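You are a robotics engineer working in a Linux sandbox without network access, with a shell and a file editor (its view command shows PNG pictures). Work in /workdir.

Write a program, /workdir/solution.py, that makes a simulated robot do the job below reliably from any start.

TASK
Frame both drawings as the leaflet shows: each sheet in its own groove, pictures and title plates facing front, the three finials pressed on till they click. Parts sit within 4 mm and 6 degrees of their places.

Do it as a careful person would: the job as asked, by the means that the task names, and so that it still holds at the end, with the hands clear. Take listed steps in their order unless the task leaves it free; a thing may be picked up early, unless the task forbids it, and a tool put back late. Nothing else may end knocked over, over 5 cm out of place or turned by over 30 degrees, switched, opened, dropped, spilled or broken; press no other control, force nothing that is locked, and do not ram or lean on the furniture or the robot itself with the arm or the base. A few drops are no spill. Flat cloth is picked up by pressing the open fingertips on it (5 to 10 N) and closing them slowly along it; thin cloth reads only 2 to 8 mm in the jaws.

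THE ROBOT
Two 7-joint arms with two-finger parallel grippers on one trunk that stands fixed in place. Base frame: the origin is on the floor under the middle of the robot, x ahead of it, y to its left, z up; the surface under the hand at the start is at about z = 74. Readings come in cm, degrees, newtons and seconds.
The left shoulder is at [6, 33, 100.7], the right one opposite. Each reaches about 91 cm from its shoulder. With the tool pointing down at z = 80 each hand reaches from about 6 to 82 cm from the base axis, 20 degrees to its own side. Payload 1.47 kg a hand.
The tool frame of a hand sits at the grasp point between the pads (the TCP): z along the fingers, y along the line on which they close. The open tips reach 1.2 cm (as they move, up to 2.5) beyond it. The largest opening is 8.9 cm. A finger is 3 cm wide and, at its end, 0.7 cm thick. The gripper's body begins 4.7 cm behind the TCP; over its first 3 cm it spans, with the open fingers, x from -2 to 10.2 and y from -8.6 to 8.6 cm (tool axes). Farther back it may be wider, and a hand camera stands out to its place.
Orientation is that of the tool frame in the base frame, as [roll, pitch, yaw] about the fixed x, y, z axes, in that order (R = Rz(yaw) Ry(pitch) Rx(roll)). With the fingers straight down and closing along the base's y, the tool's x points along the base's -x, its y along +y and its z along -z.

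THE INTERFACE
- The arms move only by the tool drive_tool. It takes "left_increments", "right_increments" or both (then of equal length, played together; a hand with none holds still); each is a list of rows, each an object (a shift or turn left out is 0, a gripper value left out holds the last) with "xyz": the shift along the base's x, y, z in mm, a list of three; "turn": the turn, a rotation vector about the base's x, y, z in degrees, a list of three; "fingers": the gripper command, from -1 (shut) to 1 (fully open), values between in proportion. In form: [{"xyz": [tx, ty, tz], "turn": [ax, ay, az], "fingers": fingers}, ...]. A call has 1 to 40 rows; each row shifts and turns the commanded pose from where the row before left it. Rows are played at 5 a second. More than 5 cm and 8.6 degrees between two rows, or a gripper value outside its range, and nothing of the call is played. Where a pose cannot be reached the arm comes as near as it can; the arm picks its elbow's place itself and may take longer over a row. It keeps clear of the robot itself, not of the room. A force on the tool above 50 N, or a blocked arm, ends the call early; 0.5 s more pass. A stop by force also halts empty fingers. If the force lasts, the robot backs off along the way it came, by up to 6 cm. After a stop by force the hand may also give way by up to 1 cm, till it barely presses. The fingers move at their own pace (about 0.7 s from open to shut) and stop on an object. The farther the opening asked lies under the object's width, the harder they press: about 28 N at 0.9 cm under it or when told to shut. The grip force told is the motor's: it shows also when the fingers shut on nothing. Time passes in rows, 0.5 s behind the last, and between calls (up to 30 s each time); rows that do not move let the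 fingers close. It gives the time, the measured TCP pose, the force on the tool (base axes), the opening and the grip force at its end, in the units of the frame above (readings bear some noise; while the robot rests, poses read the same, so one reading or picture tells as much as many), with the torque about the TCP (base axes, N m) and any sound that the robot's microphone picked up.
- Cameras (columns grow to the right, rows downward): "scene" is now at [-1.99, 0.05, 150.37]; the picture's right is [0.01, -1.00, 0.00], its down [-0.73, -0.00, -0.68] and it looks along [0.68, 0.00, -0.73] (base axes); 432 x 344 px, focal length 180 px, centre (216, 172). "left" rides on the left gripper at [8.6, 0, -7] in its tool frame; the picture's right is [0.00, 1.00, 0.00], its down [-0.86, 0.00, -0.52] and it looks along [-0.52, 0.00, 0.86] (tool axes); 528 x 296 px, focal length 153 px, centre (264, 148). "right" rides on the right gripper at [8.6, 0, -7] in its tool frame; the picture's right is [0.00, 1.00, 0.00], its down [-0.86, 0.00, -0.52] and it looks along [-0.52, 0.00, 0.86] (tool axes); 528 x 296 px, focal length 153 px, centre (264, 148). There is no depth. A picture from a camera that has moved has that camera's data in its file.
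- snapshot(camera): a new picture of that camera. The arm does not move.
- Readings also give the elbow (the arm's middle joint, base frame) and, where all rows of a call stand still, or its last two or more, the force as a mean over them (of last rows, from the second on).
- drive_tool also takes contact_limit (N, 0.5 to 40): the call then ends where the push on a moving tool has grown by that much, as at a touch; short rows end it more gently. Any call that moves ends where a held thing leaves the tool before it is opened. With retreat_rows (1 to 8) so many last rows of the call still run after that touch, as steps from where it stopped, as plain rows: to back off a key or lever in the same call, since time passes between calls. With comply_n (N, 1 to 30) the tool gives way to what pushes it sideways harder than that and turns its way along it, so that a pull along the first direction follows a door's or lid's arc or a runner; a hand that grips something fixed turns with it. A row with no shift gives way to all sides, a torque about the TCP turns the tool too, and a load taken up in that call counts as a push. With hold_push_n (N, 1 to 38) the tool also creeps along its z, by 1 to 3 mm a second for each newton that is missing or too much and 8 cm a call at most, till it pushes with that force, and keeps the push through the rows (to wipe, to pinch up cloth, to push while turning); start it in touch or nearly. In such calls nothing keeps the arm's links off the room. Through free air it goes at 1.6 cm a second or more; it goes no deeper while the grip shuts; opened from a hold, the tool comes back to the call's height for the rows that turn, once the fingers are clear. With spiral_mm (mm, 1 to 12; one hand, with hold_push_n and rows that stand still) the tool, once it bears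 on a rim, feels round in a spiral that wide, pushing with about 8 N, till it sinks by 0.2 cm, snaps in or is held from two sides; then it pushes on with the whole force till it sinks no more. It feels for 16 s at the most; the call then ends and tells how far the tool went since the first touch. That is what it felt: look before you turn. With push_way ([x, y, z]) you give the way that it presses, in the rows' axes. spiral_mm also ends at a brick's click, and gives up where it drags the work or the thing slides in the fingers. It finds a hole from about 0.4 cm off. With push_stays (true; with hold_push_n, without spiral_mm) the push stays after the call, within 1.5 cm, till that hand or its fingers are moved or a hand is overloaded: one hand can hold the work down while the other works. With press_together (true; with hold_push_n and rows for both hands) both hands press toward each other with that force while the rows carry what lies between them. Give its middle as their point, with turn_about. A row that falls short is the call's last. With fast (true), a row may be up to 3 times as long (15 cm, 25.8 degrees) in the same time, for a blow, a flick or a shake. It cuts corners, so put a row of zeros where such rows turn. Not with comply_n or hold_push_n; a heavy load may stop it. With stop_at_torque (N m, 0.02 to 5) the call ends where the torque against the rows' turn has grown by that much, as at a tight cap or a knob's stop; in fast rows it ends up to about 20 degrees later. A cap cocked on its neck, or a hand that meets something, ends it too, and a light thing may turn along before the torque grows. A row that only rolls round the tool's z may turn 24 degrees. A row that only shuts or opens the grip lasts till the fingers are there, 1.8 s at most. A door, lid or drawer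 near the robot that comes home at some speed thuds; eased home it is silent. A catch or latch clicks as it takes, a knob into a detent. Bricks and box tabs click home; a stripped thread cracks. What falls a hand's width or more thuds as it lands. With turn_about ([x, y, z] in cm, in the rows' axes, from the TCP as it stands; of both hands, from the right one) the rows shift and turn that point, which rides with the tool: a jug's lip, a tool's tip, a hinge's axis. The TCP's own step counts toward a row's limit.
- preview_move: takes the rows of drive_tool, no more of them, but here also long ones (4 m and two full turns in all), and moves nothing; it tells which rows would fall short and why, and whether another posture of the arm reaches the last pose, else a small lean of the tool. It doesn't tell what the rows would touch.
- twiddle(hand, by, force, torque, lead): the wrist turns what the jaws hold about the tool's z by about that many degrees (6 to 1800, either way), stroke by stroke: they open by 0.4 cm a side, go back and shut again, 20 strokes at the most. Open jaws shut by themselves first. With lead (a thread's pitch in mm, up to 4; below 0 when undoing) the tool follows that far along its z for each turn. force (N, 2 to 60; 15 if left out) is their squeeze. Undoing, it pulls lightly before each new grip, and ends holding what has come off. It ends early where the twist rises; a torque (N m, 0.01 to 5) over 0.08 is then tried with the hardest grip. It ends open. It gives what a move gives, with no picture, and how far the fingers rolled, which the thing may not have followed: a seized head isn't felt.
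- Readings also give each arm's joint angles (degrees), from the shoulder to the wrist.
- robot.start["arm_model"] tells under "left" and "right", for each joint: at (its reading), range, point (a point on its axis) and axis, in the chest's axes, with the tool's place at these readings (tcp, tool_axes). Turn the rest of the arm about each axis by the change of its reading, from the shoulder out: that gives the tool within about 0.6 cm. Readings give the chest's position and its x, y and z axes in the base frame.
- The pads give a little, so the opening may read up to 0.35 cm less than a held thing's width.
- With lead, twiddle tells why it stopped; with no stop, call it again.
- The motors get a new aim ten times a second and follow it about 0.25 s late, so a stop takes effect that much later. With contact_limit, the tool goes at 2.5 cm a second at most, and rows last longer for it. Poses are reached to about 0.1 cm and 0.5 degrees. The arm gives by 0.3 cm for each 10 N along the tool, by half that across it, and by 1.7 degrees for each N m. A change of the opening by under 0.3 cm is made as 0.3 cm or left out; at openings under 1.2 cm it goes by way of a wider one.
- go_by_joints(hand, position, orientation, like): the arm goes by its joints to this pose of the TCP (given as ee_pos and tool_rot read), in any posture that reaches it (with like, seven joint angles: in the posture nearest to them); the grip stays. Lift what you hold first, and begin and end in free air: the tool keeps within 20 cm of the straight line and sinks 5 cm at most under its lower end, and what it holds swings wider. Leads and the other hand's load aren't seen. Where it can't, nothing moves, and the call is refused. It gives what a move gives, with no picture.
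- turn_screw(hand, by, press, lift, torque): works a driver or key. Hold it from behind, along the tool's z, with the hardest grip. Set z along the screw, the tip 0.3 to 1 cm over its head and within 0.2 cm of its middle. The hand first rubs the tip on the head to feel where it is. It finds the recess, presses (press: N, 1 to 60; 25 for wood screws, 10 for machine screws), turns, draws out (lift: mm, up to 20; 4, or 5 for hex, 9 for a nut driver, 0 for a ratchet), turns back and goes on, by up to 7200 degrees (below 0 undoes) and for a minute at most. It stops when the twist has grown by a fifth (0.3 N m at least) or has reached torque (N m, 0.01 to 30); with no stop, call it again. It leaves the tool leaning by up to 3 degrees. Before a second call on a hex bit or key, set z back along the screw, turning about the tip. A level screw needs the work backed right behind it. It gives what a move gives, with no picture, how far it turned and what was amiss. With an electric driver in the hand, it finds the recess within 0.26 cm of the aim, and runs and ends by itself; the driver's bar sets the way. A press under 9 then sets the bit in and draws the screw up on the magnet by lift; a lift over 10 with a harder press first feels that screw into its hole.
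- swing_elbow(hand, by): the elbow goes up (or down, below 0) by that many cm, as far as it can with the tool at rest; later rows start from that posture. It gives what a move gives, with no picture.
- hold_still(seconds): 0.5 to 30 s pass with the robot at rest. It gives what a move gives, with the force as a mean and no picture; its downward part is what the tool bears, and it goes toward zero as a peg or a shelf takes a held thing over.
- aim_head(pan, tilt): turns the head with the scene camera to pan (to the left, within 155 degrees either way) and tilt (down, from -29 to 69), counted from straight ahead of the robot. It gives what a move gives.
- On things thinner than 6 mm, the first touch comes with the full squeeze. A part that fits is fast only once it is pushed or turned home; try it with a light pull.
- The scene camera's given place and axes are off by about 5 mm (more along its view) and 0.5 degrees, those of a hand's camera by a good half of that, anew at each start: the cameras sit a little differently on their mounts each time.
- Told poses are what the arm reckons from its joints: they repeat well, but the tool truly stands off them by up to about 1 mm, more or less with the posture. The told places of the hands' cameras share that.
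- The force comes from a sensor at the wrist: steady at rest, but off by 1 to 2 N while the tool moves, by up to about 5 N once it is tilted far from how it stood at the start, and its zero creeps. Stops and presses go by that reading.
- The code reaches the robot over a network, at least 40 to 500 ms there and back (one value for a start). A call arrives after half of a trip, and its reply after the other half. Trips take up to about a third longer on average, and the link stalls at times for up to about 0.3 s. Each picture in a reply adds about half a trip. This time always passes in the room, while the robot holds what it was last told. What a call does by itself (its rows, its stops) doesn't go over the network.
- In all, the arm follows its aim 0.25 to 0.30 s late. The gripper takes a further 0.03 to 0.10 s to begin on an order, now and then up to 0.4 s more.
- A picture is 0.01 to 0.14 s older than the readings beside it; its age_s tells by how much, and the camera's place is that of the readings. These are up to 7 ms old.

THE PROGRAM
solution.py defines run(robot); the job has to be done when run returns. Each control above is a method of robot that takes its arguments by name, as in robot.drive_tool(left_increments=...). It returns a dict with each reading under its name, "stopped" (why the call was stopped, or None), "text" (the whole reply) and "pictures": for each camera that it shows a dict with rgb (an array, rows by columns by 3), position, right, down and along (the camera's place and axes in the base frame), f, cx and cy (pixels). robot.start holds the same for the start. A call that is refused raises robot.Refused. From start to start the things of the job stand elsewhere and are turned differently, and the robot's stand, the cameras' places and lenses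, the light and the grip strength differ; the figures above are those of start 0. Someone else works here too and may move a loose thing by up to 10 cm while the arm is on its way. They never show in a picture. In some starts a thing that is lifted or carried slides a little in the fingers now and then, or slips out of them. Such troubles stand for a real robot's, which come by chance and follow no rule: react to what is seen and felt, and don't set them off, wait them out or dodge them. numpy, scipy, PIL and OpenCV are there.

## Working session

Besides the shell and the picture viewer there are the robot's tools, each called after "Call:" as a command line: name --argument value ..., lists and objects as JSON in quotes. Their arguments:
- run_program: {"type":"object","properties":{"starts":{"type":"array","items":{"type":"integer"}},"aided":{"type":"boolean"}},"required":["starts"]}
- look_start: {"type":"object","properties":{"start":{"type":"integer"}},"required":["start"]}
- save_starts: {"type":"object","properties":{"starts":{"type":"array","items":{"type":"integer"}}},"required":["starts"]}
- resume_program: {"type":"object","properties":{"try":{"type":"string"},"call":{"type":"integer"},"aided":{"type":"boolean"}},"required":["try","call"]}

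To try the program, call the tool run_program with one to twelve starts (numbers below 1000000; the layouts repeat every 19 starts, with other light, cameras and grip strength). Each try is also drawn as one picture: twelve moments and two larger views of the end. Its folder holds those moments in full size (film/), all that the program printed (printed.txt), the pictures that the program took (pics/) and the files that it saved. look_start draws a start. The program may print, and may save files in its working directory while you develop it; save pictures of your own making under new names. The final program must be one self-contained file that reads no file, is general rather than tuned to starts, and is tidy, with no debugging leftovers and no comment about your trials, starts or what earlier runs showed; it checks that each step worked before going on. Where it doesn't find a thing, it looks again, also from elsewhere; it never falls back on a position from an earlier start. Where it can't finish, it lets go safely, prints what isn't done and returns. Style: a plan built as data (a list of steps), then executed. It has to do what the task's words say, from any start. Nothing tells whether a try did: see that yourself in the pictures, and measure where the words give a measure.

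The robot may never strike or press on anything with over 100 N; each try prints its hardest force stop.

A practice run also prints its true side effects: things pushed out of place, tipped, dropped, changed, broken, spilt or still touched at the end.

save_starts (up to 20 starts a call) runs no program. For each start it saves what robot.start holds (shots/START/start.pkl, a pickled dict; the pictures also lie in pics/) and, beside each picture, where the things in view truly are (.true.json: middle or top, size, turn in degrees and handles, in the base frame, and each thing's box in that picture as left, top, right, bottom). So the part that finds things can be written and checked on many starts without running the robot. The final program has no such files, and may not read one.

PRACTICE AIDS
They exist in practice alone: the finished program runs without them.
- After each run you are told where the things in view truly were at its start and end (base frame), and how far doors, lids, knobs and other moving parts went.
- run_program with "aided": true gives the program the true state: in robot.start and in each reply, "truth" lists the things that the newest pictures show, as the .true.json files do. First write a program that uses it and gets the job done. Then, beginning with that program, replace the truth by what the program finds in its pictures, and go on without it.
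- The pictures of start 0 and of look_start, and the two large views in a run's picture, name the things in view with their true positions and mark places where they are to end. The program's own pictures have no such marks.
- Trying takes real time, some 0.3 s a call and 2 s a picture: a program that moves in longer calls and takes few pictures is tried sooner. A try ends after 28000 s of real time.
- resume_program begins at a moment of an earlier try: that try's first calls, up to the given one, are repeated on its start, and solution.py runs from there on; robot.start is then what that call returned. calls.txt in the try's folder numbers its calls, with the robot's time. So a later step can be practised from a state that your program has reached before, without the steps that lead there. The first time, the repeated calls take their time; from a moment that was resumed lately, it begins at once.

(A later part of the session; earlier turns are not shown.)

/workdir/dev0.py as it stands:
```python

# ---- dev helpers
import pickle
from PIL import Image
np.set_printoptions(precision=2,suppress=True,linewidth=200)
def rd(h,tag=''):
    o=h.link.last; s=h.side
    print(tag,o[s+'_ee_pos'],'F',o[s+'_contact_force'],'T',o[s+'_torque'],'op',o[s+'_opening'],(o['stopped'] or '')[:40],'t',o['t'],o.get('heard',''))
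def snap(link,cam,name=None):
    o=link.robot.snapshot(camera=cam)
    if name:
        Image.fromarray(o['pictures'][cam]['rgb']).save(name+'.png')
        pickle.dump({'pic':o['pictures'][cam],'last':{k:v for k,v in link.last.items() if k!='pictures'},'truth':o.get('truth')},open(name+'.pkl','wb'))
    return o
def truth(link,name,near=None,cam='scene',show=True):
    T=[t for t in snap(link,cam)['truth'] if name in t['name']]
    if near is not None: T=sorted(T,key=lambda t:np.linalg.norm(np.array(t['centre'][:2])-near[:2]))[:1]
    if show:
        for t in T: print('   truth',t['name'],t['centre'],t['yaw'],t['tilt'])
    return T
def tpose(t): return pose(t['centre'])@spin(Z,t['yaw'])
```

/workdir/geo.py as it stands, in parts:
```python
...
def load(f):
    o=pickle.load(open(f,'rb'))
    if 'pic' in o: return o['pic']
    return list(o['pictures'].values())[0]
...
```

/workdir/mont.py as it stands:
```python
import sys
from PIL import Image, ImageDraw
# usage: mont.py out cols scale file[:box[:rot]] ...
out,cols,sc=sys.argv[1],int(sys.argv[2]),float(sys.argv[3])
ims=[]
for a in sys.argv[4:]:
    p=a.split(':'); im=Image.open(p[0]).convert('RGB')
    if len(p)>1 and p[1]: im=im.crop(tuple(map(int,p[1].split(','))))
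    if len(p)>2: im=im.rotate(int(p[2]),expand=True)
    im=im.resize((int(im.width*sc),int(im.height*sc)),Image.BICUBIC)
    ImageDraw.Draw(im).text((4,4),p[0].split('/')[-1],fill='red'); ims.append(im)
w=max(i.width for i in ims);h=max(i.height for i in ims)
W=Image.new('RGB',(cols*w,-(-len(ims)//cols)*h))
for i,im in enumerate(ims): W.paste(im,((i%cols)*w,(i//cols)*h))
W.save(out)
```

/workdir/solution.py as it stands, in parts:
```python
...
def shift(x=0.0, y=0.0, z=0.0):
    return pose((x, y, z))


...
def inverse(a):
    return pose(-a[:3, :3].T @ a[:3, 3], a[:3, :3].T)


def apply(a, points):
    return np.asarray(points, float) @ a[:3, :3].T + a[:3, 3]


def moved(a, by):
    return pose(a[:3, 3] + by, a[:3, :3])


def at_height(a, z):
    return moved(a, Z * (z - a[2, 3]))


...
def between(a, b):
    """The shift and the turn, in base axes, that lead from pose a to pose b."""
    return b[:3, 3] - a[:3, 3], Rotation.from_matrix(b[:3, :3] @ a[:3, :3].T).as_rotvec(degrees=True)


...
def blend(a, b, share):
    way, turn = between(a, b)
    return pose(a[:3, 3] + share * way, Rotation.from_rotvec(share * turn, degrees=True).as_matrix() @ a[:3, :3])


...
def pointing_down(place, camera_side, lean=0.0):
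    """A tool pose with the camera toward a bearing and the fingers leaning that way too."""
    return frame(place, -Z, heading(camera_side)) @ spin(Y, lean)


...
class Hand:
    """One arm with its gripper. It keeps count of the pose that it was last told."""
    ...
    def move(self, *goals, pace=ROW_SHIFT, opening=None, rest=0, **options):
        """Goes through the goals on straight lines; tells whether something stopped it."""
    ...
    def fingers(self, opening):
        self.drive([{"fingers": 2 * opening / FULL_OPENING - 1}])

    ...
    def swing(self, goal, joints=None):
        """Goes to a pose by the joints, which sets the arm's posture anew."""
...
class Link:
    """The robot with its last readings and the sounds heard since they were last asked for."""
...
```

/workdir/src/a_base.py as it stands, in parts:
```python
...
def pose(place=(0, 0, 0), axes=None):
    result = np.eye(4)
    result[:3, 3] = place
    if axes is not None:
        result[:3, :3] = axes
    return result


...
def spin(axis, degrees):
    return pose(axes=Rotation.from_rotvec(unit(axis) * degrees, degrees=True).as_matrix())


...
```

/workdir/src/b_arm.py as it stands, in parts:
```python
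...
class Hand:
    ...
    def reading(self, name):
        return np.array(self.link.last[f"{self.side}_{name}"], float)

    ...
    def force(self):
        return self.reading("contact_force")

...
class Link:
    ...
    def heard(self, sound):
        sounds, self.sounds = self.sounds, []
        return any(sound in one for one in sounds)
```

View /workdir/tmp/m.png

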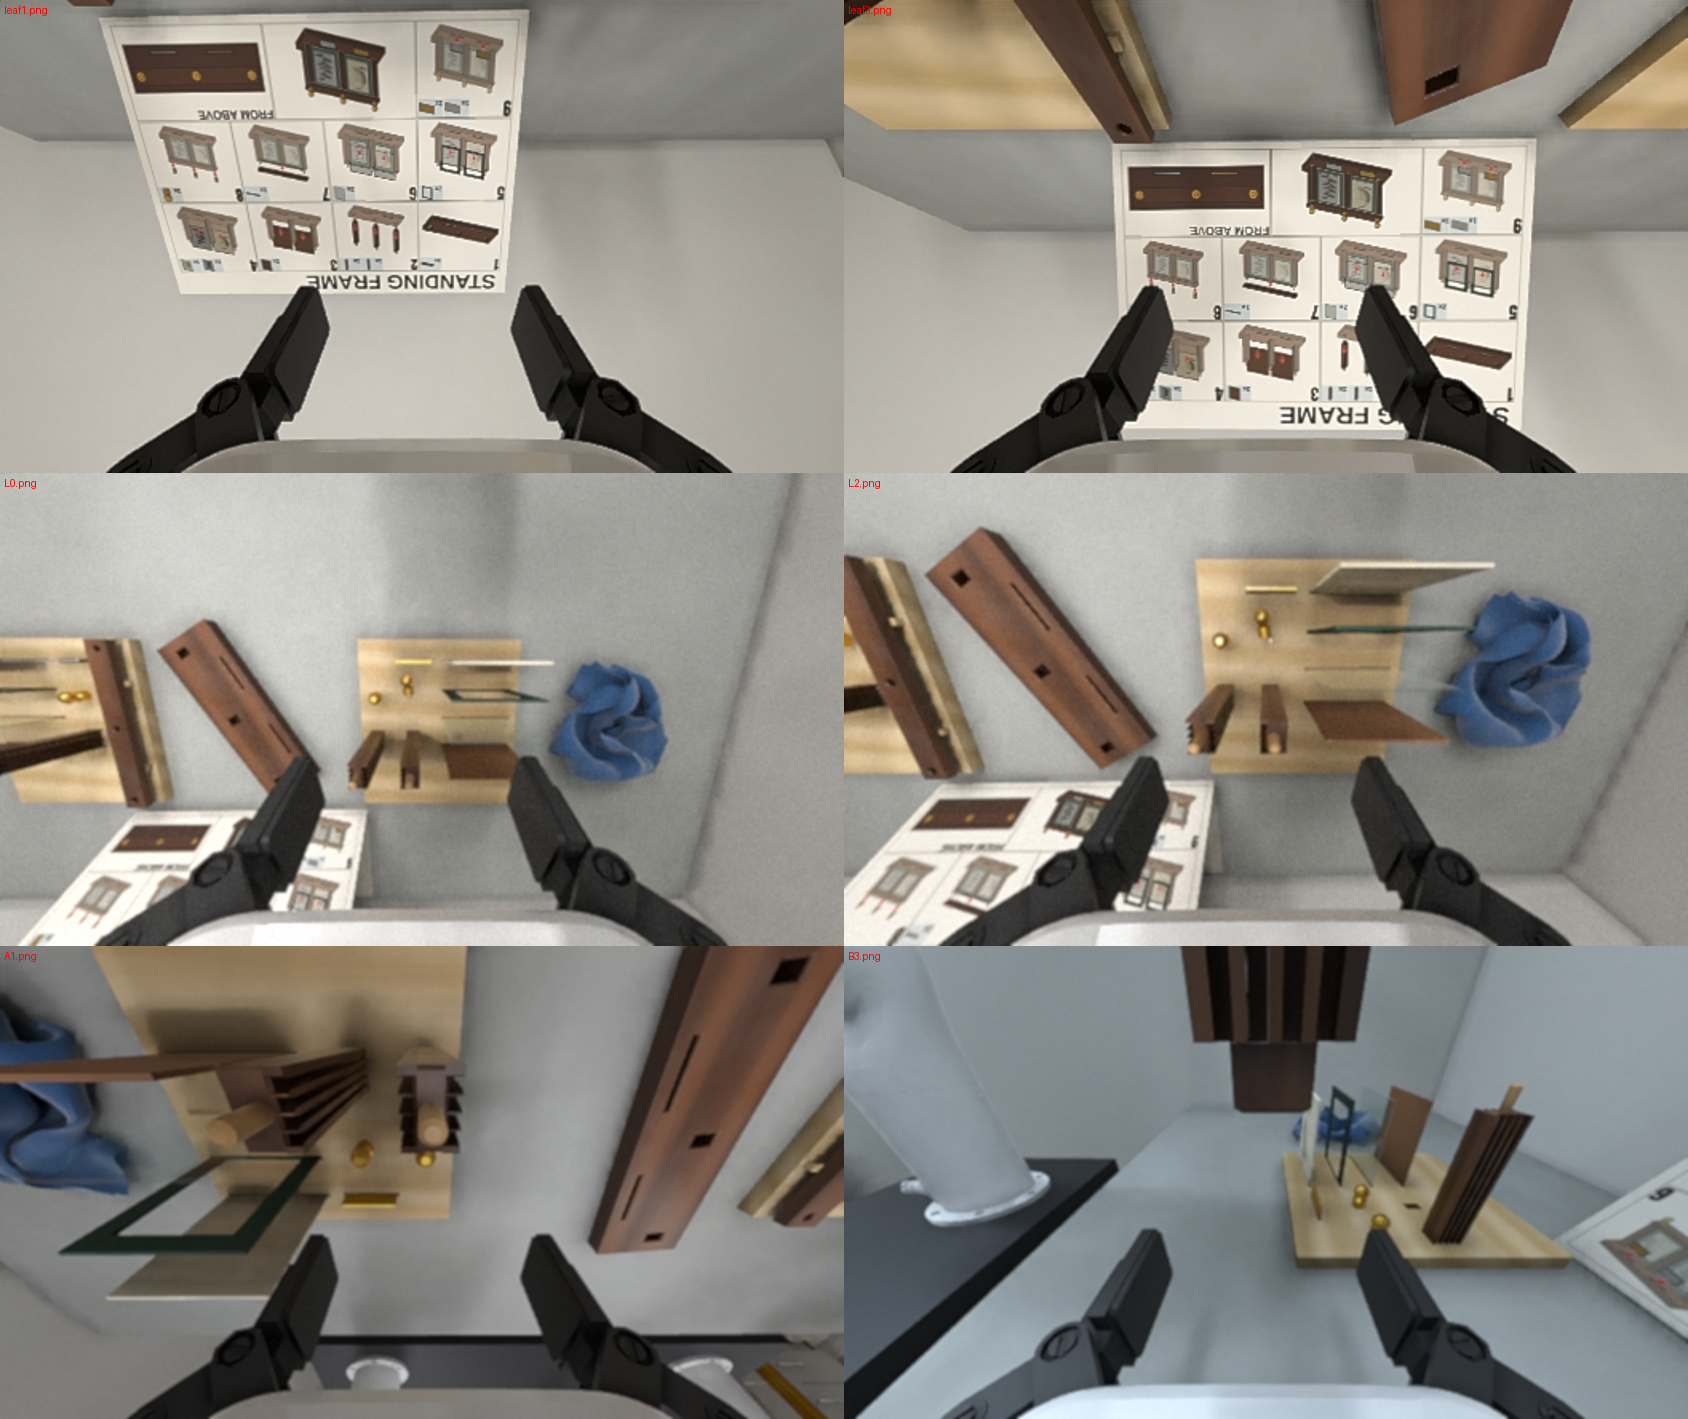

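```bash
cd /workdir; python - <<'E'
import json
for s in range(19):
    T={}
    for c in('scene','left','right'):
        for t in json.load(open(f'shots/{s}/pics/000_{c}.true.json'))['things']:
            T[(t['name'],tuple(t['centre']))]=t
    p=[t for t in T.values() if 'plinth' in t['name']][0]
    pot=[t for t in T.values() if 'pot' in t['name']][0]
    leaf=[t for t in T.values() if 'leaf s' in t['name']][0]
    print(s,p['centre'][:2],p['yaw'],'| pot',pot['centre'][:2],pot['yaw'],'leaf',leaf['centre'][:2],leaf['yaw'], sorted(set(k[0] for k in T)-{'frame plinth','end post','middle post','glazing pane','window mount','pot study','leaf study','backing board','gold title plate','silver title plate','top rail','finial'}))
E
cat runs/007_start2/calls.txt | tail -8 | cut -c1-150; cat runs/007_start2/printed.txt | tail -12 | cut -c1-200; cat runs/008_start2/solution.py | sed -n '/^def run/,$p'
```

```text
0 [64.2, 3.3] -112.0 | pot [56.5, 39.0] -90.0 leaf [56.5, -33.0] -90.0 []
1 [64.6, -6.8] -65.0 | pot [51.5, 29.0] -90.0 leaf [51.5, -43.0] -90.0 []
2 [57.7, -1.2] -174.0 | pot [51.5, 39.0] -90.0 leaf [51.5, -33.0] -90.0 []
3 [63.2, 10.7] 164.0 | pot [56.0, 46.2] -91.0 leaf [56.5, -28.0] -90.0 []
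4 [63.1, 2.8] -90.0 | pot [56.5, 39.0] -90.0 leaf [56.1, -33.2] -91.0 []
5 [57.9, 0.1] 167.0 | pot [51.5, 34.0] -90.0 leaf [51.2, -39.5] -86.0 []
6 [65.2, 1.5] -150.0 | pot [56.5, 39.0] -90.0 leaf [56.5, -33.0] -90.0 []
7 [57.2, -3.0] -26.0 | pot [51.5, 34.0] -90.0 leaf [50.3, -41.0] -93.0 []
8 [68.9, -17.1] -3.0 | pot [61.5, 29.0] -90.0 leaf [61.5, -43.0] -90.0 []
9 [61.3, 0.5] -178.0 | pot [56.4, 34.5] -92.0 leaf [56.5, -38.0] -90.0 []
10 [66.5, 3.8] 101.0 | pot [56.3, 40.7] -91.0 leaf [56.5, -33.0] -90.0 []
11 [65.9, 0.1] -152.0 | pot [56.2, 39.0] -94.0 leaf [56.5, -33.0] -90.0 []
12 [59.9, 6.3] 3.0 | pot [51.5, 34.0] -90.0 leaf [51.8, -40.3] -89.0 []
13 [57.0, 4.3] -8.0 | pot [51.5, 34.0] -90.0 leaf [51.5, -38.0] -90.0 []
14 [59.7, -3.0] 8.0 | pot [51.4, 35.4] -93.0 leaf [51.0, -39.4] -86.0 []
15 [57.7, -5.6] -17.0 | pot [51.1, 36.6] -88.0 leaf [51.2, -40.1] -87.0 []
16 [58.6, -7.4] -145.0 | pot [51.5, 30.5] -89.0 leaf [51.5, -43.0] -90.0 []
17 [67.4, -5.2] 44.0 | pot [56.5, 29.0] -90.0 leaf [56.7, -43.4] -88.0 []
18 [60.9, 2.2] -62.0 | pot [51.5, 39.0] -90.0 leaf [51.2, -34.8] -91.0 []
34 46.8 s drive_tool
35 47.6 s drive_tool
36 50.0 s drive_tool
37 51.5 s drive_tool
38 53.0 s drive_tool
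39 53.9 s drive_tool
40 54.0 s snapshot
41 56.2 s drive_tool
in [ 0.00866058 -0.02087981 -0.70600723]
drag [50.23, 6.34, 79.23] [-159.8, -43.5, 20.6] F [2.7, -0.3, 3.4] T [-0.02, -0.13, 0.07] op 5.0  t 41.8 
drag [46.77, 10.68, 79.06] [-159.3, -43.1, 20.5] F [2.7, -2.1, 1.9] T [-0.09, -0.17, -0.02] op 5.04  t 43.2 
   truth frame plinth [39.6, 0.6, 75.2] -131.0 0
slip [ 0.30969017 -0.67632072  0.        ]
   truth frame plinth [39.6, 0.6, 75.2] -131.0 0
go [31.16 -8.14 78.52] [31.15, -8.07, 79.01] [-159.4, -43.3, 20.6] F [0.7, 0.5, 0.2] T [0.0, -0.1, -0.01] op 5.0 stopped in row 9 (right hand): the force on the tool changed t 50.0 
in [-0.01212486  0.07129446 -0.70600723]
drag [35.94, -10.77, 79.12] [-159.1, -43.1, 20.7] F [-1.0, 1.4, 1.7] T [0.01, -0.03, -0.03] op 5.04  t 51.5 
drag [40.72, -13.43, 79.11] [-159.2, -43.1, 20.8] F [-1.2, 1.7, 1.2] T [0.04, -0.02, -0.01] op 5.04  t 53.0 
   truth frame plinth [43.8, -1.9, 75.2] -110.0 0
slip [-1.3434717   1.06566936  0.        ]
def run(robot):
    b=B(robot)
    h='left'
    t=truth(b,'plinth')[0]
    def sock(k): return np.array(t['centre'][:2]+[76.4])+Rz(t['yaw'])@[12.1*k,1.5,0]
    b.go('right',[38,-35,105],down(0))
    for k,src in [(0,[64,23.2]),(-1,[64,29])]:
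        b.go(h,src+[98],down(90)); grip(b,h,5)
        p=np.array(src+[89.]);R=down(90)
        b.go(h,p,R,step=2); err(b,h,p,R)
        for i in range(3):
            b.go(h,p,R); err(b,h,p,R,'fix')
        grip(b,h,0); g=b.pose(h)[0]-np.array(src+[75.8]); print(g)
        b.go(h,src+[93],R,step=1); b.go(h,src+[106],R)
        R=down(90+t['yaw']+90); s=sock(k)
        b.go(h,s+g+[0,0,16],R); p=s+g+[0,0,2.]; b.go(h,p,R); err(b,h,p,R)
        for i in range(3):
            b.go(h,p,R); err(b,h,p,R,'fix')
        b.last=robot.hold_still(seconds=1); err(b,h,p,R,'still')
        b.snap(h,f'P{k}')
        b.go(h,s+g-[0,0,.3],R,step=.2,contact_limit=6); print('depth',b.pose(h)[0]-s-g); print(b.last['text'].split('\n')[0],b.last['text'].split('\n')[-3:])
        b.drive(h,[{'xyz':[0,0,-1]}]*5); rd(b,h,'press')
        b.drive(h,[{'xyz':[0,0,1]}]*5); rd(b,h,'unpress')
        b.drive(h,[{'xyz':[0,0,1]}]*5); rd(b,h,'pull')
        truth(b,'plinth')
        b.drive(h,[{'xyz':[0,0,-1]}]*5); rd(b,h,'back')
        grip(b,h,5)
        b.go(h,s+g+[0,0,8],R); b.snap(h,f'Q{k}')
        truth(b,'post')
    s=sock(-1); R=down(t['yaw']+180); ex=Rz(t['yaw'])
    grip(b,h,0)
    for d in ([0,1,0],[0,-1,0]):
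        d=ex@np.array(d,float)
        b.go(h,s-d*3+[0,0,22],R); b.go(h,s-d*3+[0,0,14.5],R)
        b.go(h,s-d*2.3+[0,0,14.5],R)
        for i in range(5):
            b.drive(h,[{'xyz':(d*1.5).tolist()},{},{}]); print(round((b.pose(h)[0]-s)@d,2),np.round(np.array(b.last[h+'_contact_force'])@d,2))
        truth(b,'end post'); truth(b,'plinth')
        b.go(h,s-d*3+[0,0,14.5],R);b.go(h,s-d*3+[0,0,22],R)
        truth(b,'end post')
```

```bash
cd /workdir; cat > mk.sh <<'E'
#!/bin/bash
# usage: mk.sh test.py  -> solution.py
cat src/[a-z]_*.py dev0.py "$1" > solution.py
E
chmod +x mk.sh; mkdir -p t; cat > t/m1.py <<'E'
def run(robot):
    k=Link(robot); L=Hand(k,'left'); R=Hand(k,'right')
    R.move(at_height(R.aim,100))
    L.swing(pointing_down([42,38,108],90)); R.swing(pointing_down([42,-38,108],-90))
    T=snap(k,'scene')['truth']
    for t in T: print(t['name'],t['centre'],t['yaw'],t['tilt'])
    def get(name,sign=0): return [t for t in T if name in t['name'] and t['centre'][1]*sign>=0][0]
    P=tpose(get('plinth'))@shift(0,0,1.2); yaw=get('plinth')['yaw']
    def rel(name,near):
        for t in truth(k,name,near,show=False):
            Pn=tpose(truth(k,'plinth',show=False)[0])@shift(0,0,1.2)
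            print('   rel',t['name'],apply(inverse(Pn),t['centre']),t['yaw']-yaw,t['tilt'],t['centre'])
    for h,name,kx in[(L,'middle post',0),(L,'end post',-1),(R,'end post',1)]:
        t=get(name,h.sign); c=np.array(t['centre']); side=90*h.sign
        g=pointing_down([c[0],c[1],87.5],side)
        h.move(at_height(h.aim,108),at_height(g,100),opening=5); h.move(g,pace=2); h.fingers(0); rd(h,'grip')
        h.move(at_height(g,90),pace=1); h.move(at_height(g,95))
        s=apply(P,[12.1*kx,1.5,0]); d=pointing_down([s[0],s[1],88.1],side+yaw+90)
        via=at_height(blend(g,d,.5),95)
        h.move(moved(at_height(g,95),-14*X) if 0 else at_height(g,106),at_height(d,106),moved(d,2*Z)); snap(k,h.side,f'post{kx}')
        st=h.move(moved(d,-.3*Z),pace=.3,contact_limit=6); rd(h,'seat'); 
        h.fingers(5); h.move(at_height(d,100)); rel(name,s)
        snap(k,h.side,f'postup{kx}')
        h.move(pointing_down([45,38*h.sign,108],side))
    for name,gy in[('backing',.93),('study',.31),('mount',-.31),('pane',-.93)]:
      for h in(L,R):
        t=get(name,h.sign); c=np.array(t['centre']); side=90*h.sign
        g=pointing_down([c[0],c[1],87.4],side)
        h.move(at_height(g,100),opening=2.2); h.move(g,pace=2); h.fingers(0)
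        h.move(at_height(g,90),pace=1); h.move(at_height(g,105))
        s=apply(P,[-6.05*h.sign,1.5+gy,0]); d=pointing_down([s[0],s[1],103.0],side+yaw+90)
        h.move(at_height(d,105),moved(d,.6*Z),rest=2); snap(k,h.side,f'{name}{h.side}'); print(name,h.side,between(h.aim,h.pose))
        st=h.move(moved(d,-1.5*Z),pace=.3,contact_limit=3); rd(h,'enter')
        if st:
            for off in([0,.15,0],[0,-.15,0],[.2,0,0],[-.2,0,0]):
                e=moved(d,P[:3,:3]@off); h.move(moved(h.aim,.5*Z),moved(e,.5*Z))
                st=h.move(moved(e,-1.5*Z),pace=.3,contact_limit=3); rd(h,f'enter {off}')
                if not st: d=e;break
        st=h.move(at_height(d,92.7 if gy<.9 else 89.6),pace=1,contact_limit=8); rd(h,'down')
        h.fingers(1.5); h.move(at_height(h.aim,100)); rel(name,s); print(k.sounds)
        snap(k,h.side,f'{name}{h.side}up')
        h.move(pointing_down([45,38*h.sign,108],side))
    snap(k,'scene','end')
E
./mk.sh t/m1.py
```

```text
(no output)
```

Call:
resume_program --try "runs/007_start2" --call 41 --aided true

```text
start 2: the program crashed; ended at 304 s after 161 calls; force stops 0; side effects: none; picture: runs/011_start2/film.png
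truly, at the start (base frame, cm): frame plinth middle [57.7, -1.2, 75.2], turned -174.0 degrees; end post middle [64.0, 29.0, 82.9], turned -90.0 degrees; middle post middle [64.0, 23.2, 82.9], turned -90.0 degrees; end post middle [64.0, -23.0, 82.9], turned 90.0 degrees; glazing pane middle [60.5, 39.0, 81.1], turned -90.0 degrees; window mount middle [55.8, 39.0, 81.2], turned -90.0 degrees; pot study middle [51.5, 39.0, 81.1], turned -90.0 degrees; backing board middle [65.0, 39.0, 81.1], turned -90.0 degrees; gold title plate middle [51.5, 29.0, 76.4], turned -90.0 degrees; glazing pane middle [60.5, -33.0, 81.1], turned -90.0 degrees; window mount middle [55.8, -33.0, 81.2], turned -90.0 degrees; leaf study middle [51.5, -33.0, 81.1], turned -90.0 degrees; backing board middle [65.0, -33.0, 81.1], turned -90.0 degrees; silver title plate middle [51.5, -23.0, 76.4], turned -90.0 degrees; top rail middle [62.0, -17.1, 77.2], turned 0.0 degrees; finial middle [57.0, 29.0, 77.3], turned -90.0 degrees
truly, at the end (base frame, cm): frame plinth middle [43.8, -1.9, 75.2], turned -110.0 degrees; end post middle [49.4, 9.2, 83.5], turned -112.0 degrees; middle post middle [45.1, -2.3, 83.5], turned -110.0 degrees; end post middle [40.8, -13.8, 83.5], turned 69.0 degrees; glazing pane middle [60.8, 39.0, 81.1], turned -90.0 degrees; window mount middle [50.0, 9.2, 84.0], turned 178.0 degrees; pot study middle [47.5, 3.2, 83.2], turned -110.0 degrees; backing board middle [48.0, 3.0, 83.2], turned -110.0 degrees; gold title plate middle [51.5, 29.0, 76.4], turned -90.0 degrees; glazing pane middle [60.5, -33.0, 81.1], turned -90.0 degrees; window mount middle [42.6, -8.0, 83.2], turned -110.0 degrees; leaf study middle [43.2, -8.3, 83.2], turned -110.0 degrees; backing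 board middle [43.8, -8.4, 83.2], turned -110.0 degrees; silver title plate middle [51.5, -23.0, 76.4], turned -90.0 degrees; top rail middle [62.0, -17.1, 77.2], turned 0.0 degrees; finial middle [57.0, -23.0, 77.3], turned -90.0 degrees
hand): the force  t 208.3 
enter [0, -0.15, 0] [47.6, 3.3, 101.42] F [0.5, 0.1, -0.2] T [-0.03, 0.08, 0.0] op 0.29  t 211.5 
down [47.57, 3.3, 92.58] F [0.3, 0.2, -0.2] T [-0.04, 0.06, 0.0] op 0.29  t 215.7 
   rel pot study [-6.02  1.64  6.8 ] 0.0 0 [47.4, 3.2, 83.2]
[]
study right (array([-0.05, -0.04,  0.01]), array([0.1 , 0.28, 0.2 ]))
enter [43.39, -8.24, 101.5] F [-0.1, -0.1, 0.0] T [0.03, 0.0, 0.0] op 0.29  t 233.3 
down [43.4, -8.16, 92.64] F [-0.1, 0.1, 0.0] T [0.01, 0.01, 0.0] op 0.29  t 237.5 
   rel leaf study [6.22 1.63 6.8 ] 0.0 0 [43.2, -8.3, 83.2]
[]
mount left (array([ 0.08, -0.16,  0.67]), array([ 1.08, -0.82, -0.3 ]))
enter [47.07, 3.0, 102.95] F [-0.2, -0.1, 1.0] T [0.03, 0.0, 0.0] op 0.29 stopped in row 7 (left hand): the force  t 256.1 
enter [0, 0.15, 0] [47.28, 2.95, 103.37] F [0.0, 0.3, 0.5] T [-0.02, 0.05, 0.0] op 0.29 stopped in row 3 (left hand): the force  t 258.3 
enter [0, -0.15, 0] [47.0, 3.08, 103.35] F [0.0, 0.3, 0.6] T [-0.02, 0.03, 0.0] op 0.29 stopped in row 3 (left hand): the force  t 260.7 
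enter [0.2, 0, 0] [47.07, 2.86, 103.61] F [0.6, 0.7, 1.0] T [-0.02, 0.06, -0.01] op 0.29 stopped in row 3 (left hand): the force  t 263.1 
enter [-0.2, 0, 0] [47.21, 3.28, 103.58] F [0.3, 0.4, 0.3] T [-0.05, 0.03, 0.01] op 0.29 stopped in row 2 (left hand): the force  t 265.3 
down [47.24, 3.22, 103.58] F [0.3, 0.8, 0.3] T [-0.06, -0.04, 0.0] op 0.29 stopped in row 2 (left hand): the force  t 266.6 
   rel window mount [-9.84  1.31 20.3 ] 0.0 7 [48.4, 6.9, 96.7]
[]
mount right (array([-0.06,  0.1 , -0.01]), array([0.23, 0.34, 0.1 ]))
enter [42.83, -7.92, 101.46] F [0.1, -0.3, -0.1] T [0.03, 0.02, 0.0] op 0.29  t 284.9 
down [42.77, -7.92, 92.64] F [0.2, -0.1, 0.1] T [0.03, 0.04, 0.02] op 0.29  t 289.1 
   rel window mount [6.14 0.96 6.8 ] 0.0 0 [42.6, -8.0, 83.2]
[]
Traceback (most recent call last):
  File "solution.py", line 308, in run
    h.move(at_height(g,90),pace=1); h.move(at_height(g,105))
                                    ~~~~~~^^^^^^^^^^^^^^^^^^
  File "solution.py", line 200, in move
    if self.drive(rows, **options):
       ~~~~~~~~~~^^^^^^^^^^^^^^^^^
  File "solution.py", line 183, in drive
    raise Slipped(f"the {self.side} hand lost what it held")
<run_path>.Slipped: the left hand lost what it held
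```

```bash
cd /workdir; sed -n '17,70p' runs/011_start2/printed.txt | cut -c1-170; cd runs/011_start2; python ../../mont.py ../../tmp/m.png 3 2 postup0.png:100,0,430,296 postup-1.png:100,0,430,296 backingleft.png:100,0,430,296 studyleft.png:100,0,430,296 mountleft.png:100,0,430,296 mountright.png:100,0,430,296
```

```text
grip [64.0, 23.29, 87.51] F [0.3, -0.3, 0.1] T [0.04, 0.03, 0.0] op 3.0  t 69.6 
seat [45.17, -2.35, 89.25] F [0.1, 0.1, -0.3] T [0.01, 0.09, -0.01] op 3.0 stopped in row 6 (left hand): the force  t 77.7 
   rel middle post [0.03 1.39 7.1 ] 0.0 0 [45.1, -2.4, 83.5]
grip [64.01, 29.05, 87.54] F [-0.1, -0.2, 0.0] T [0.03, 0.04, -0.01] op 3.0  t 91.5 
seat [49.35, 8.99, 88.1] F [0.0, -0.1, 0.4] T [0.07, 0.12, 0.0] op 3.0 stopped in row 8 (left hand): the force  t 100.3 
   rel end post [-12.12   1.44   7.1 ] 0.0 0 [49.3, 9.0, 83.5]
grip [64.01, -23.06, 87.5] F [-0.2, -0.5, 1.0] T [-0.06, 0.12, 0.01] op 3.0  t 113.6 
seat [41.07, -13.76, 89.45] F [0.0, 0.0, -0.3] T [0.01, -0.01, 0.0] op 3.0 stopped in row 4 (right hand): the force t 121.3 
   rel end post [12.21  1.25  7.1 ] 180.0 0 [40.8, -13.8, 83.5]
backing left (array([0.05, 0.06, 0.  ]), array([ 0.06, -0.13,  0.1 ]))
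enter [48.28, 2.99, 103.05] F [0.2, 0.2, 0.4] T [-0.05, 0.0, -0.01] op 0.29 stopped in row 4 (left hand): the force  t 141.9 
enter [0, 0.15, 0] [48.42, 3.01, 103.02] F [0.1, 0.1, 0.1] T [-0.05, 0.03, 0.0] op 0.29 stopped in row 4 (left hand): the force  t 144.5 
enter [0, -0.15, 0] [48.11, 3.1, 101.48] F [0.3, -0.1, -0.3] T [0.0, 0.05, -0.01] op 0.29  t 147.7 
down [48.11, 3.1, 89.63] F [0.5, 0.0, -0.5] T [-0.03, 0.05, 0.0] op 0.29  t 153.2 
   rel backing board [-6.17  2.33  6.8 ] 0.0 0 [48.1, 3.1, 83.2]
[]
backing right (array([-0.02, -0.03,  0.06]), array([-0.09,  0.35,  0.4 ]))
enter [44.07, -8.42, 103.31] F [-0.2, 0.0, 0.3] T [0.0, -0.02, 0.0] op 0.29 stopped in row 4 (right hand): the force t 175.4 
enter [0, 0.15, 0] [44.2, -8.51, 103.35] F [0.0, 0.0, 0.0] T [0.01, -0.05, -0.01] op 0.29 stopped in row 3 (right hand): the force t 177.8 
enter [0, -0.15, 0] [43.87, -8.38, 101.44] F [0.0, 0.0, 0.0] T [0.01, -0.02, -0.01] op 0.29  t 180.9 
down [43.86, -8.36, 89.74] F [-0.3, -0.7, 2.4] T [0.12, -0.1, -0.01] op 0.29  t 186.4 
   rel backing board [6.01 2.19 6.8 ] 0.0 0 [43.8, -8.3, 83.2]
[]
study left (array([ 0.15,  0.1 , -0.04]), array([-0. , -0. , -0.1]))
enter [47.75, 3.26, 103.06] F [0.4, 0.2, 0.7] T [-0.02, 0.11, 0.0] op 0.29 stopped in row 4 (left hand): the force  t 205.8 
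enter [0, 0.15, 0] [47.91, 3.21, 103.1] F [0.3, -0.1, 0.5] T [0.03, 0.06, 0.0] op 0.29 stopped in row 4 (left hand): the force  t 208.3 
enter [0, -0.15, 0] [47.6, 3.3, 101.42] F [0.5, 0.1, -0.2] T [-0.03, 0.08, 0.0] op 0.29  t 211.5 
down [47.57, 3.3, 92.58] F [0.3, 0.2, -0.2] T [-0.04, 0.06, 0.0] op 0.29  t 215.7 
   rel pot study [-6.02  1.64  6.8 ] 0.0 0 [47.4, 3.2, 83.2]
[]
study right (array([-0.05, -0.04,  0.01]), array([0.1 , 0.28, 0.2 ]))
enter [43.39, -8.24, 101.5] F [-0.1, -0.1, 0.0] T [0.03, 0.0, 0.0] op 0.29  t 233.3 
down [43.4, -8.16, 92.64] F [-0.1, 0.1, 0.0] T [0.01, 0.01, 0.0] op 0.29  t 237.5 
   rel leaf study [6.22 1.63 6.8 ] 0.0 0 [43.2, -8.3, 83.2]
[]
mount left (array([ 0.08, -0.16,  0.67]), array([ 1.08, -0.82, -0.3 ]))
enter [47.07, 3.0, 102.95] F [-0.2, -0.1, 1.0] T [0.03, 0.0, 0.0] op 0.29 stopped in row 7 (left hand): the force  t 256.1 
enter [0, 0.15, 0] [47.28, 2.95, 103.37] F [0.0, 0.3, 0.5] T [-0.02, 0.05, 0.0] op 0.29 stopped in row 3 (left hand): the force  t 258.3 
enter [0, -0.15, 0] [47.0, 3.08, 103.35] F [0.0, 0.3, 0.6] T [-0.02, 0.03, 0.0] op 0.29 stopped in row 3 (left hand): the force  t 260.7 
enter [0.2, 0, 0] [47.07, 2.86, 103.61] F [0.6, 0.7, 1.0] T [-0.02, 0.06, -0.01] op 0.29 stopped in row 3 (left hand): the force  t 263.1 
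enter [-0.2, 0, 0] [47.21, 3.28, 103.58] F [0.3, 0.4, 0.3] T [-0.05, 0.03, 0.01] op 0.29 stopped in row 2 (left hand): the force  t 265.3 
down [47.24, 3.22, 103.58] F [0.3, 0.8, 0.3] T [-0.06, -0.04, 0.0] op 0.29 stopped in row 2 (left hand): the force  t 266.6 
   rel window mount [-9.84  1.31 20.3 ] 0.0 7 [48.4, 6.9, 96.7]
[]
mount right (array([-0.06,  0.1 , -0.01]), array([0.23, 0.34, 0.1 ]))
enter [42.83, -7.92, 101.46] F [0.1, -0.3, -0.1] T [0.03, 0.02, 0.0] op 0.29  t 284.9 
down [42.77, -7.92, 92.64] F [0.2, -0.1, 0.1] T [0.03, 0.04, 0.02] op 0.29  t 289.1 
   rel window mount [6.14 0.96 6.8 ] 0.0 0 [42.6, -8.0, 83.2]
[]
Traceback (most recent call last):
```

View /workdir/tmp/m.png

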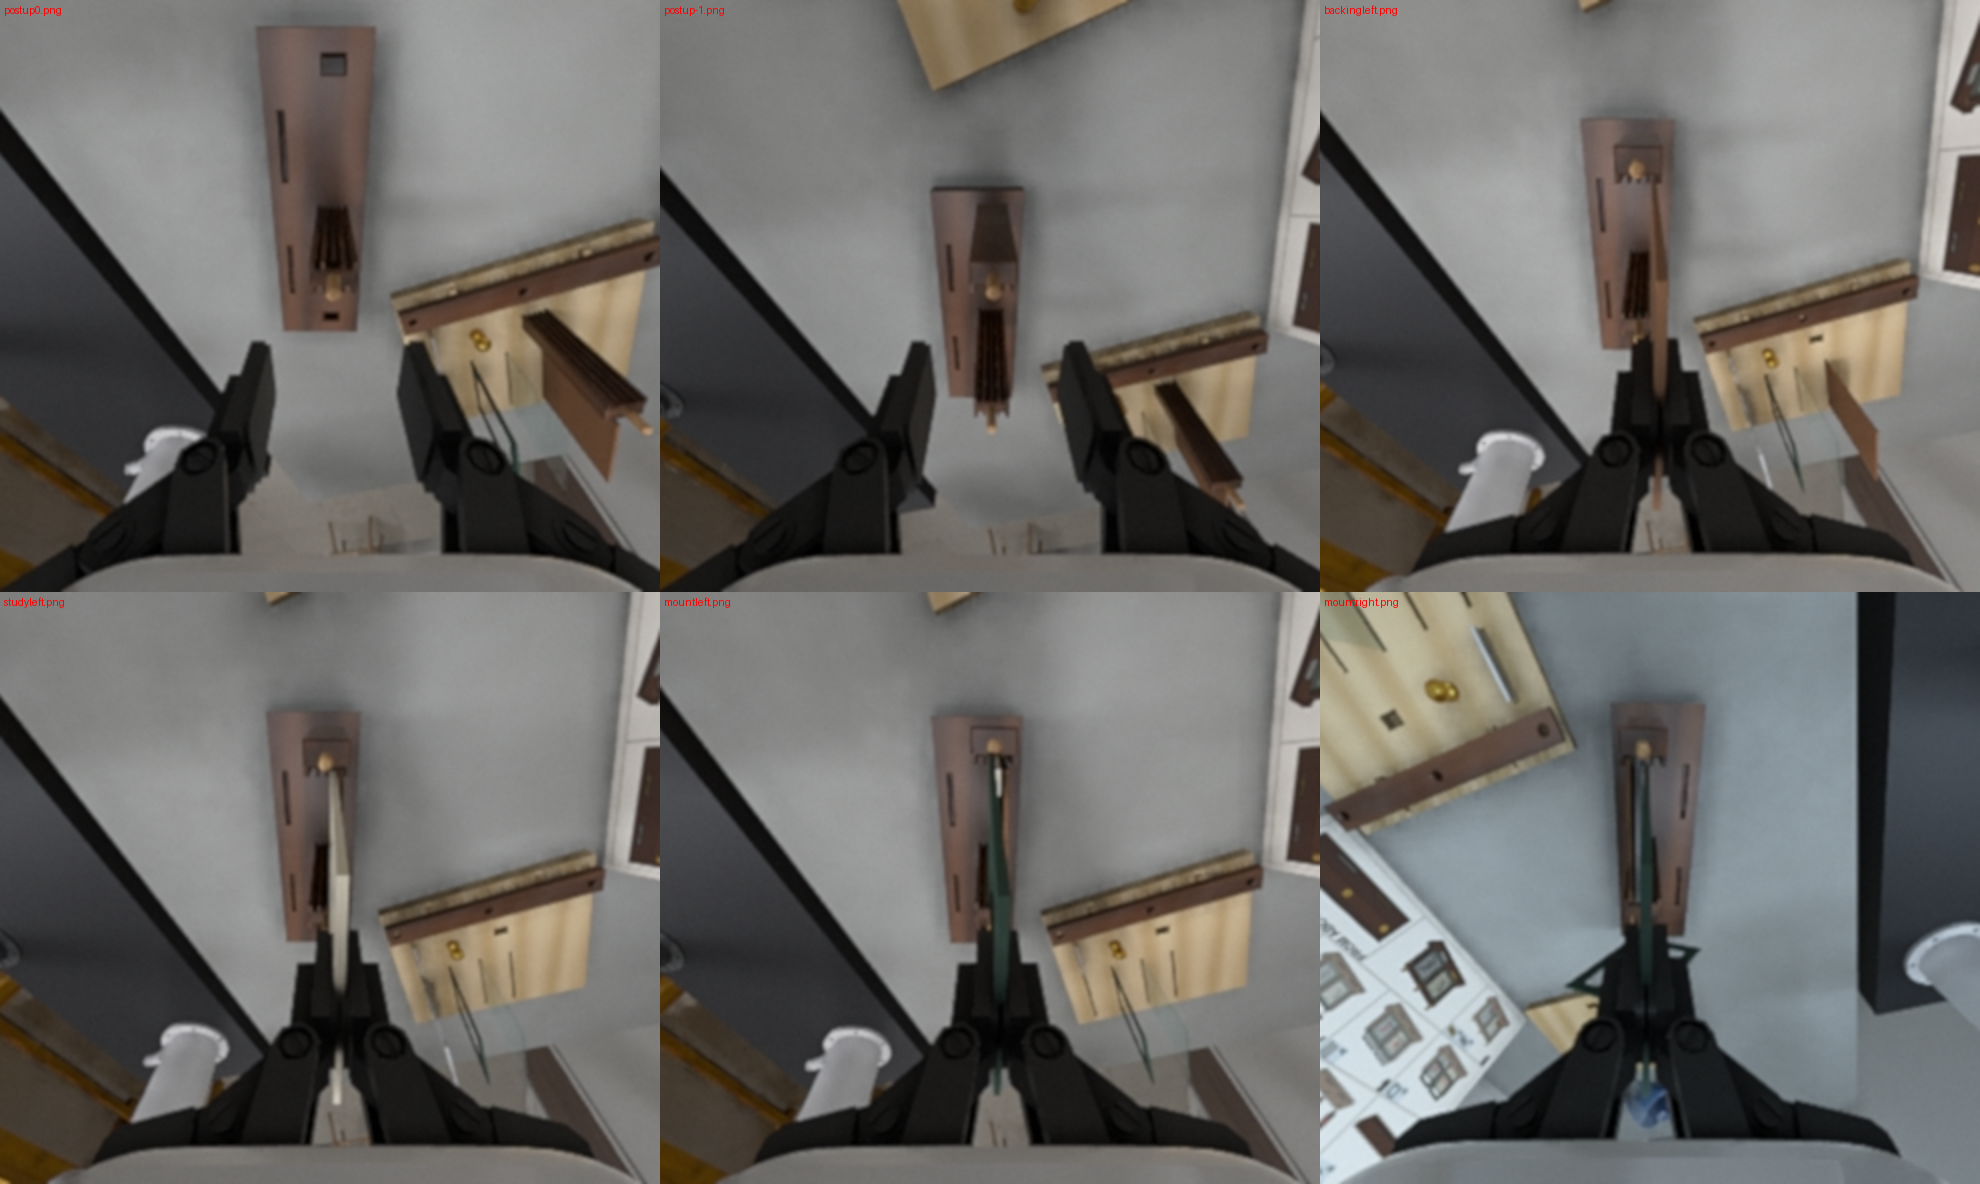

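```bash
cd /workdir; awk '$2>120 && $2<135' runs/011_start2/calls.txt; cat > t/m2.py <<'E'
def run(robot):
    k=Link(robot); L=Hand(k,'left'); R=Hand(k,'right')
    L.swing(pointing_down([42,38,108],90)); R.swing(pointing_down([42,-38,108],-90))
    yaw=-110.3
    P=pose([43.8,-1.9,76.4])@spin(Z,yaw)
    def rel(name,near,cam='scene'):
        for t in truth(k,name,near,show=False,cam=cam):
            print('   rel',t['name'],apply(inverse(P),t['centre']),t['yaw']-yaw,t['tilt'],t['centre'],t['foot_top_z'])
    h=R
    g=pointing_down([62,-17.1,78.7],0)
    h.swing(at_height(g,100)); h.move(at_height(g,84),opening=5); snap(k,'right','rail0'); h.move(g,pace=2,contact_limit=5); h.fingers(0); rd(h,'rail')
    h.move(at_height(g,82),pace=1); h.move(at_height(g,96))
    s=apply(P,[0,1.33,0]); d=pointing_down([s[0],s[1],92.1],yaw)
    h.move(at_height(d,96),moved(d,2.6*Z),rest=2); snap(k,'right','rail1'); rel('rail',s)
    st=h.move(moved(d,-.3*Z),pace=.3,contact_limit=6); rd(h,'seat'); snap(k,'right','rail2')
    h.fingers(5); h.move(at_height(d,100)); rel('rail',s); snap(k,'right','rail3')
    h.move(pointing_down([45,38*h.sign,108],-90))
    for h,c,kx in[(R,[57,-23],1),(L,[57,29],-1),(L,[57,23.2],0)]:
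        g=pointing_down([c[0],c[1],78.7],90*h.sign)
        h.move(at_height(g,100),opening=3.5); h.move(at_height(g,83)); snap(k,h.side,f'fin{kx}a'); h.move(g,pace=2,contact_limit=5); h.fingers(0); rd(h,'finial')
        h.move(at_height(g,81),pace=1); h.move(at_height(g,97)); snap(k,h.side,f'fin{kx}b')
        s=apply(P,[12.1*kx,1.33,0]); d=pointing_down([s[0],s[1],91.2+2.9],90*h.sign+yaw+90)
        h.move(at_height(d,97),moved(d,1.3*Z),rest=2); snap(k,h.side,f'fin{kx}c')
        st=h.move(moved(d,-.3*Z),pace=.2,contact_limit=4); rd(h,'seat'); rel('finial',s,h.side)
        h.fingers(3.5); h.move(at_height(d,98.5)); rel('finial',s,h.side); snap(k,h.side,f'fin{kx}d'); h.fingers(0)
        h.move(at_height(d,96),pace=.3,contact_limit=3); rd(h,'touch')
        for i in range(12):
            h.move(moved(h.aim,-.15*Z),rest=2); rd(h,'press')
            if k.heard('click') or abs(h.force[2])>42: break
        h.move(at_height(d,100)); rel('finial',s,h.side); snap(k,h.side,f'fin{kx}e')
        h.move(pointing_down([45,38*h.sign,108],90*h.sign))
    for h,c in[(L,[51.5,29]),(R,[51.5,-23])]:
        g=pointing_down([c[0]-.72,c[1],78.6],0,50)
        h.swing(at_height(g,100)); print(h.reading('joint angles'))
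        h.move(at_height(g,83),opening=6.6); snap(k,h.side,f'plate{h.side}a'); h.move(g,pace=1,contact_limit=5); h.fingers(0); rd(h,'plate'); print(h.reading('joint angles'))
        h.move(at_height(g,81),pace=.5); snap(k,h.side,f'plate{h.side}b')
        s=apply(P,[-6.05*h.sign,-3.0-.72,0]); d=pointing_down([s[0],s[1],80.0],yaw+90,50)
        e=moved(at_height(d,83),-3*P[:3,1])
        h.move(at_height(g,83),moved(at_height(g,83),-12*X),e,moved(d,.5*Z),rest=2); rd(h,'hover'); snap(k,h.side,f'plate{h.side}c'); print(h.reading('joint angles'))
        for off in(0,.1,-.1,.2,-.2):
            e=moved(d,P[:3,1]*off); h.move(moved(e,.4*Z))
            h.move(moved(e,-.9*Z),pace=.2,contact_limit=3); rd(h,f'enter {off}')
            if h.pose[2,3]<79.5: break
        h.fingers(6.6); h.move(moved(h.aim,4*Z)); rel('plate',s,h.side); snap(k,h.side,f'plate{h.side}d')
        h.move(moved(h.aim,-5*P[:3,1]+10*Z)); h.swing(pointing_down([42,38*h.sign,108],90*h.sign))
E
./mk.sh t/m2.py
```

```text
81 121.3 s drive_tool
82 122.4 s drive_tool
83 123.7 s drive_tool
84 123.8 s snapshot
85 124.1 s snapshot
86 124.3 s snapshot
87 126.5 s drive_tool
88 129.2 s drive_tool
89 131.2 s drive_tool
90 132.5 s drive_tool
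91 133.8 s drive_tool
```

Call:
resume_program --try "runs/011_start2" --call 87 --aided true

```text
start 2: the program ran to its end; ended at 364 s after 171 calls; force stops 0; side effects: fr finial2 on the floor; picture: runs/012_start2/film.png
truly, at the start (base frame, cm): frame plinth middle [57.7, -1.2, 75.2], turned -174.0 degrees; end post middle [64.0, 29.0, 82.9], turned -90.0 degrees; middle post middle [64.0, 23.2, 82.9], turned -90.0 degrees; end post middle [64.0, -23.0, 82.9], turned 90.0 degrees; glazing pane middle [60.5, 39.0, 81.1], turned -90.0 degrees; window mount middle [55.8, 39.0, 81.2], turned -90.0 degrees; pot study middle [51.5, 39.0, 81.1], turned -90.0 degrees; backing board middle [65.0, 39.0, 81.1], turned -90.0 degrees; gold title plate middle [51.5, 29.0, 76.4], turned -90.0 degrees; glazing pane middle [60.5, -33.0, 81.1], turned -90.0 degrees; window mount middle [55.8, -33.0, 81.2], turned -90.0 degrees; leaf study middle [51.5, -33.0, 81.1], turned -90.0 degrees; backing board middle [65.0, -33.0, 81.1], turned -90.0 degrees; silver title plate middle [51.5, -23.0, 76.4], turned -90.0 degrees; top rail middle [62.0, -17.1, 77.2], turned 0.0 degrees; finial middle [57.0, 29.0, 77.3], turned -90.0 degrees
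truly, at the end (base frame, cm): frame plinth middle [50.5, 1.6, 75.2], turned -117.0 degrees; end post middle [60.3, 10.2, 83.6], turned -117.0 degrees; middle post middle [53.7, 0.0, 84.0], turned -117.0 degrees; end post middle [47.0, -10.1, 83.7], turned 63.0 degrees; glazing pane middle [60.5, 39.0, 81.1], turned -90.0 degrees; window mount middle [55.7, 39.0, 81.1], turned -90.0 degrees; pot study middle [51.5, 39.1, 81.1], turned -90.0 degrees; backing board middle [65.0, 39.0, 81.1], turned -90.0 degrees; gold title plate middle [50.5, 8.4, 76.8], turned -117.0 degrees; glazing pane middle [60.5, -33.0, 81.1], turned -90.0 degrees; window mount middle [55.7, -33.0, 81.1], turned -90.0 degrees; leaf study middle [51.8, -33.1, 81.1], turned -90.0 degrees; backing board middle [65.0, -33.0, 81.1], turned -90.0 degrees; silver title plate middle [41.1, -22.9, 75.4], turned -90.0 degrees; top rail middle [55.4, -0.8, 90.8], turned -129.0 degrees; finial middle [75.6, 1.6, 74.9], turned 17.0 degrees
52, 96.86] F [-0.9, 1.4, 14.5] T [-0.02, 0.1, -0.01] op 0.0  t 273.4 
press [45.22, -2.51, 96.86] F [-1.0, 1.2, 17.0] T [0.0, 0.11, 0.0] op 0.0  t 274.8 
press [45.25, -2.55, 96.86] F [-1.0, 1.5, 18.4] T [0.01, 0.13, 0.0] op 0.0  t 276.0 
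press [45.3, -2.6, 96.87] F [-1.3, 1.8, 21.1] T [0.0, 0.12, -0.01] op 0.0  t 277.3 
press [45.36, -2.66, 96.88] F [-1.5, 1.7, 22.4] T [0.03, 0.11, -0.01] op 0.0  t 278.6 
press [45.34, -2.63, 96.79] F [-1.6, 1.7, 24.0] T [0.05, 0.12, -0.01] op 0.0  t 279.8 snap
   rel finial [-12.13   1.38  16.3 ] 0.29999999999999716 0 [49.3, 9.0, 92.7] [91.2, 94.2]
[ -7.  -26.6  10.2 161.6 -14.   -5.5  18.7]
plate [50.77, 29.04, 78.64] F [0.4, 0.2, -0.1] T [-0.03, 0.04, -0.02] op 5.6  t 294.5 
[-31.1  40.3  43.8 157.5  22.6 -65.4 -28.1]
hover [42.41, 5.0, 80.52] F [0.0, 0.1, 0.0] T [-0.02, 0.03, -0.02] op 5.6  t 302.1 
[117.2  65.3 -77.5 157.  -29.2 -48.6  86.5]
enter 0 [42.48, 5.08, 79.68] F [-0.1, 0.2, 1.2] T [0.0, 0.07, 0.02] op 5.6 stopped in row 7 (left hand): the force  t 305.2 
enter 0.1 [42.57, 5.08, 79.71] F [0.5, 0.1, 0.8] T [-0.01, 0.07, -0.01] op 5.6 stopped in row 6 (left hand): the force  t 308.0 
enter -0.1 [42.29, 5.09, 79.68] F [0.0, 0.0, 0.6] T [-0.01, 0.04, -0.01] op 5.6 stopped in row 6 (left hand): the force  t 310.8 
enter 0.2 [42.65, 4.95, 79.69] F [0.0, 0.2, 0.6] T [-0.01, 0.04, 0.0] op 5.6 stopped in row 6 (left hand): the force  t 313.7 
enter -0.2 [42.24, 5.21, 79.58] F [0.1, 0.2, 0.3] T [0.0, 0.05, 0.0] op 5.6 stopped in row 7 (left hand): the force  t 316.6 
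   rel gold title plate [-6.1  -3.11  0.4 ] 0.29999999999999716 0 [43.0, 4.9, 76.8] [75.4, 78.2]
[-11.9 -26.3  19.7 156.8 -40.   -1.8  50.3]
plate [50.8, -23.01, 78.67] F [0.2, -0.1, -0.1] T [0.01, -0.01, 0.0] op 5.6  t 334.1 
[-100.1  -53.2  117.5  157.8  -13.2  -52.2   60.3]
hover [40.67, -23.0, 83.05] F [0.5, -0.4, -0.4] T [0.03, 0.0, 0.03] op 5.6  t 338.8 
[-120.8  -13.1  160.8  176.3   33.4  -54.4   10.9]
enter 0 [40.64, -22.96, 81.63] F [0.3, -0.2, -0.1] T [0.01, 0.01, 0.01] op 5.6  t 342.1 
enter 0.1 [40.76, -23.02, 81.56] F [0.4, -0.5, -0.1] T [0.04, 0.03, 0.05] op 5.6  t 345.4 
enter -0.1 [40.54, -22.9, 81.6] F [0.3, -0.7, -0.3] T [0.06, -0.01, 0.07] op 5.6  t 348.6 
enter 0.2 [40.81, -23.03, 81.54] F [0.3, -0.2, -0.3] T [0.02, -0.02, 0.02] op 5.6  t 351.9 
enter -0.2 [40.45, -22.96, 81.47] F [0.3, 0.0, -0.3] T [-0.01, -0.02, 0.0] op 5.6  t 355.1 
   rel silver title plate [20.63  4.75 -1.  ] 20.299999999999997 0 [41.1, -22.9, 75.4] [74.0, 76.8]
```

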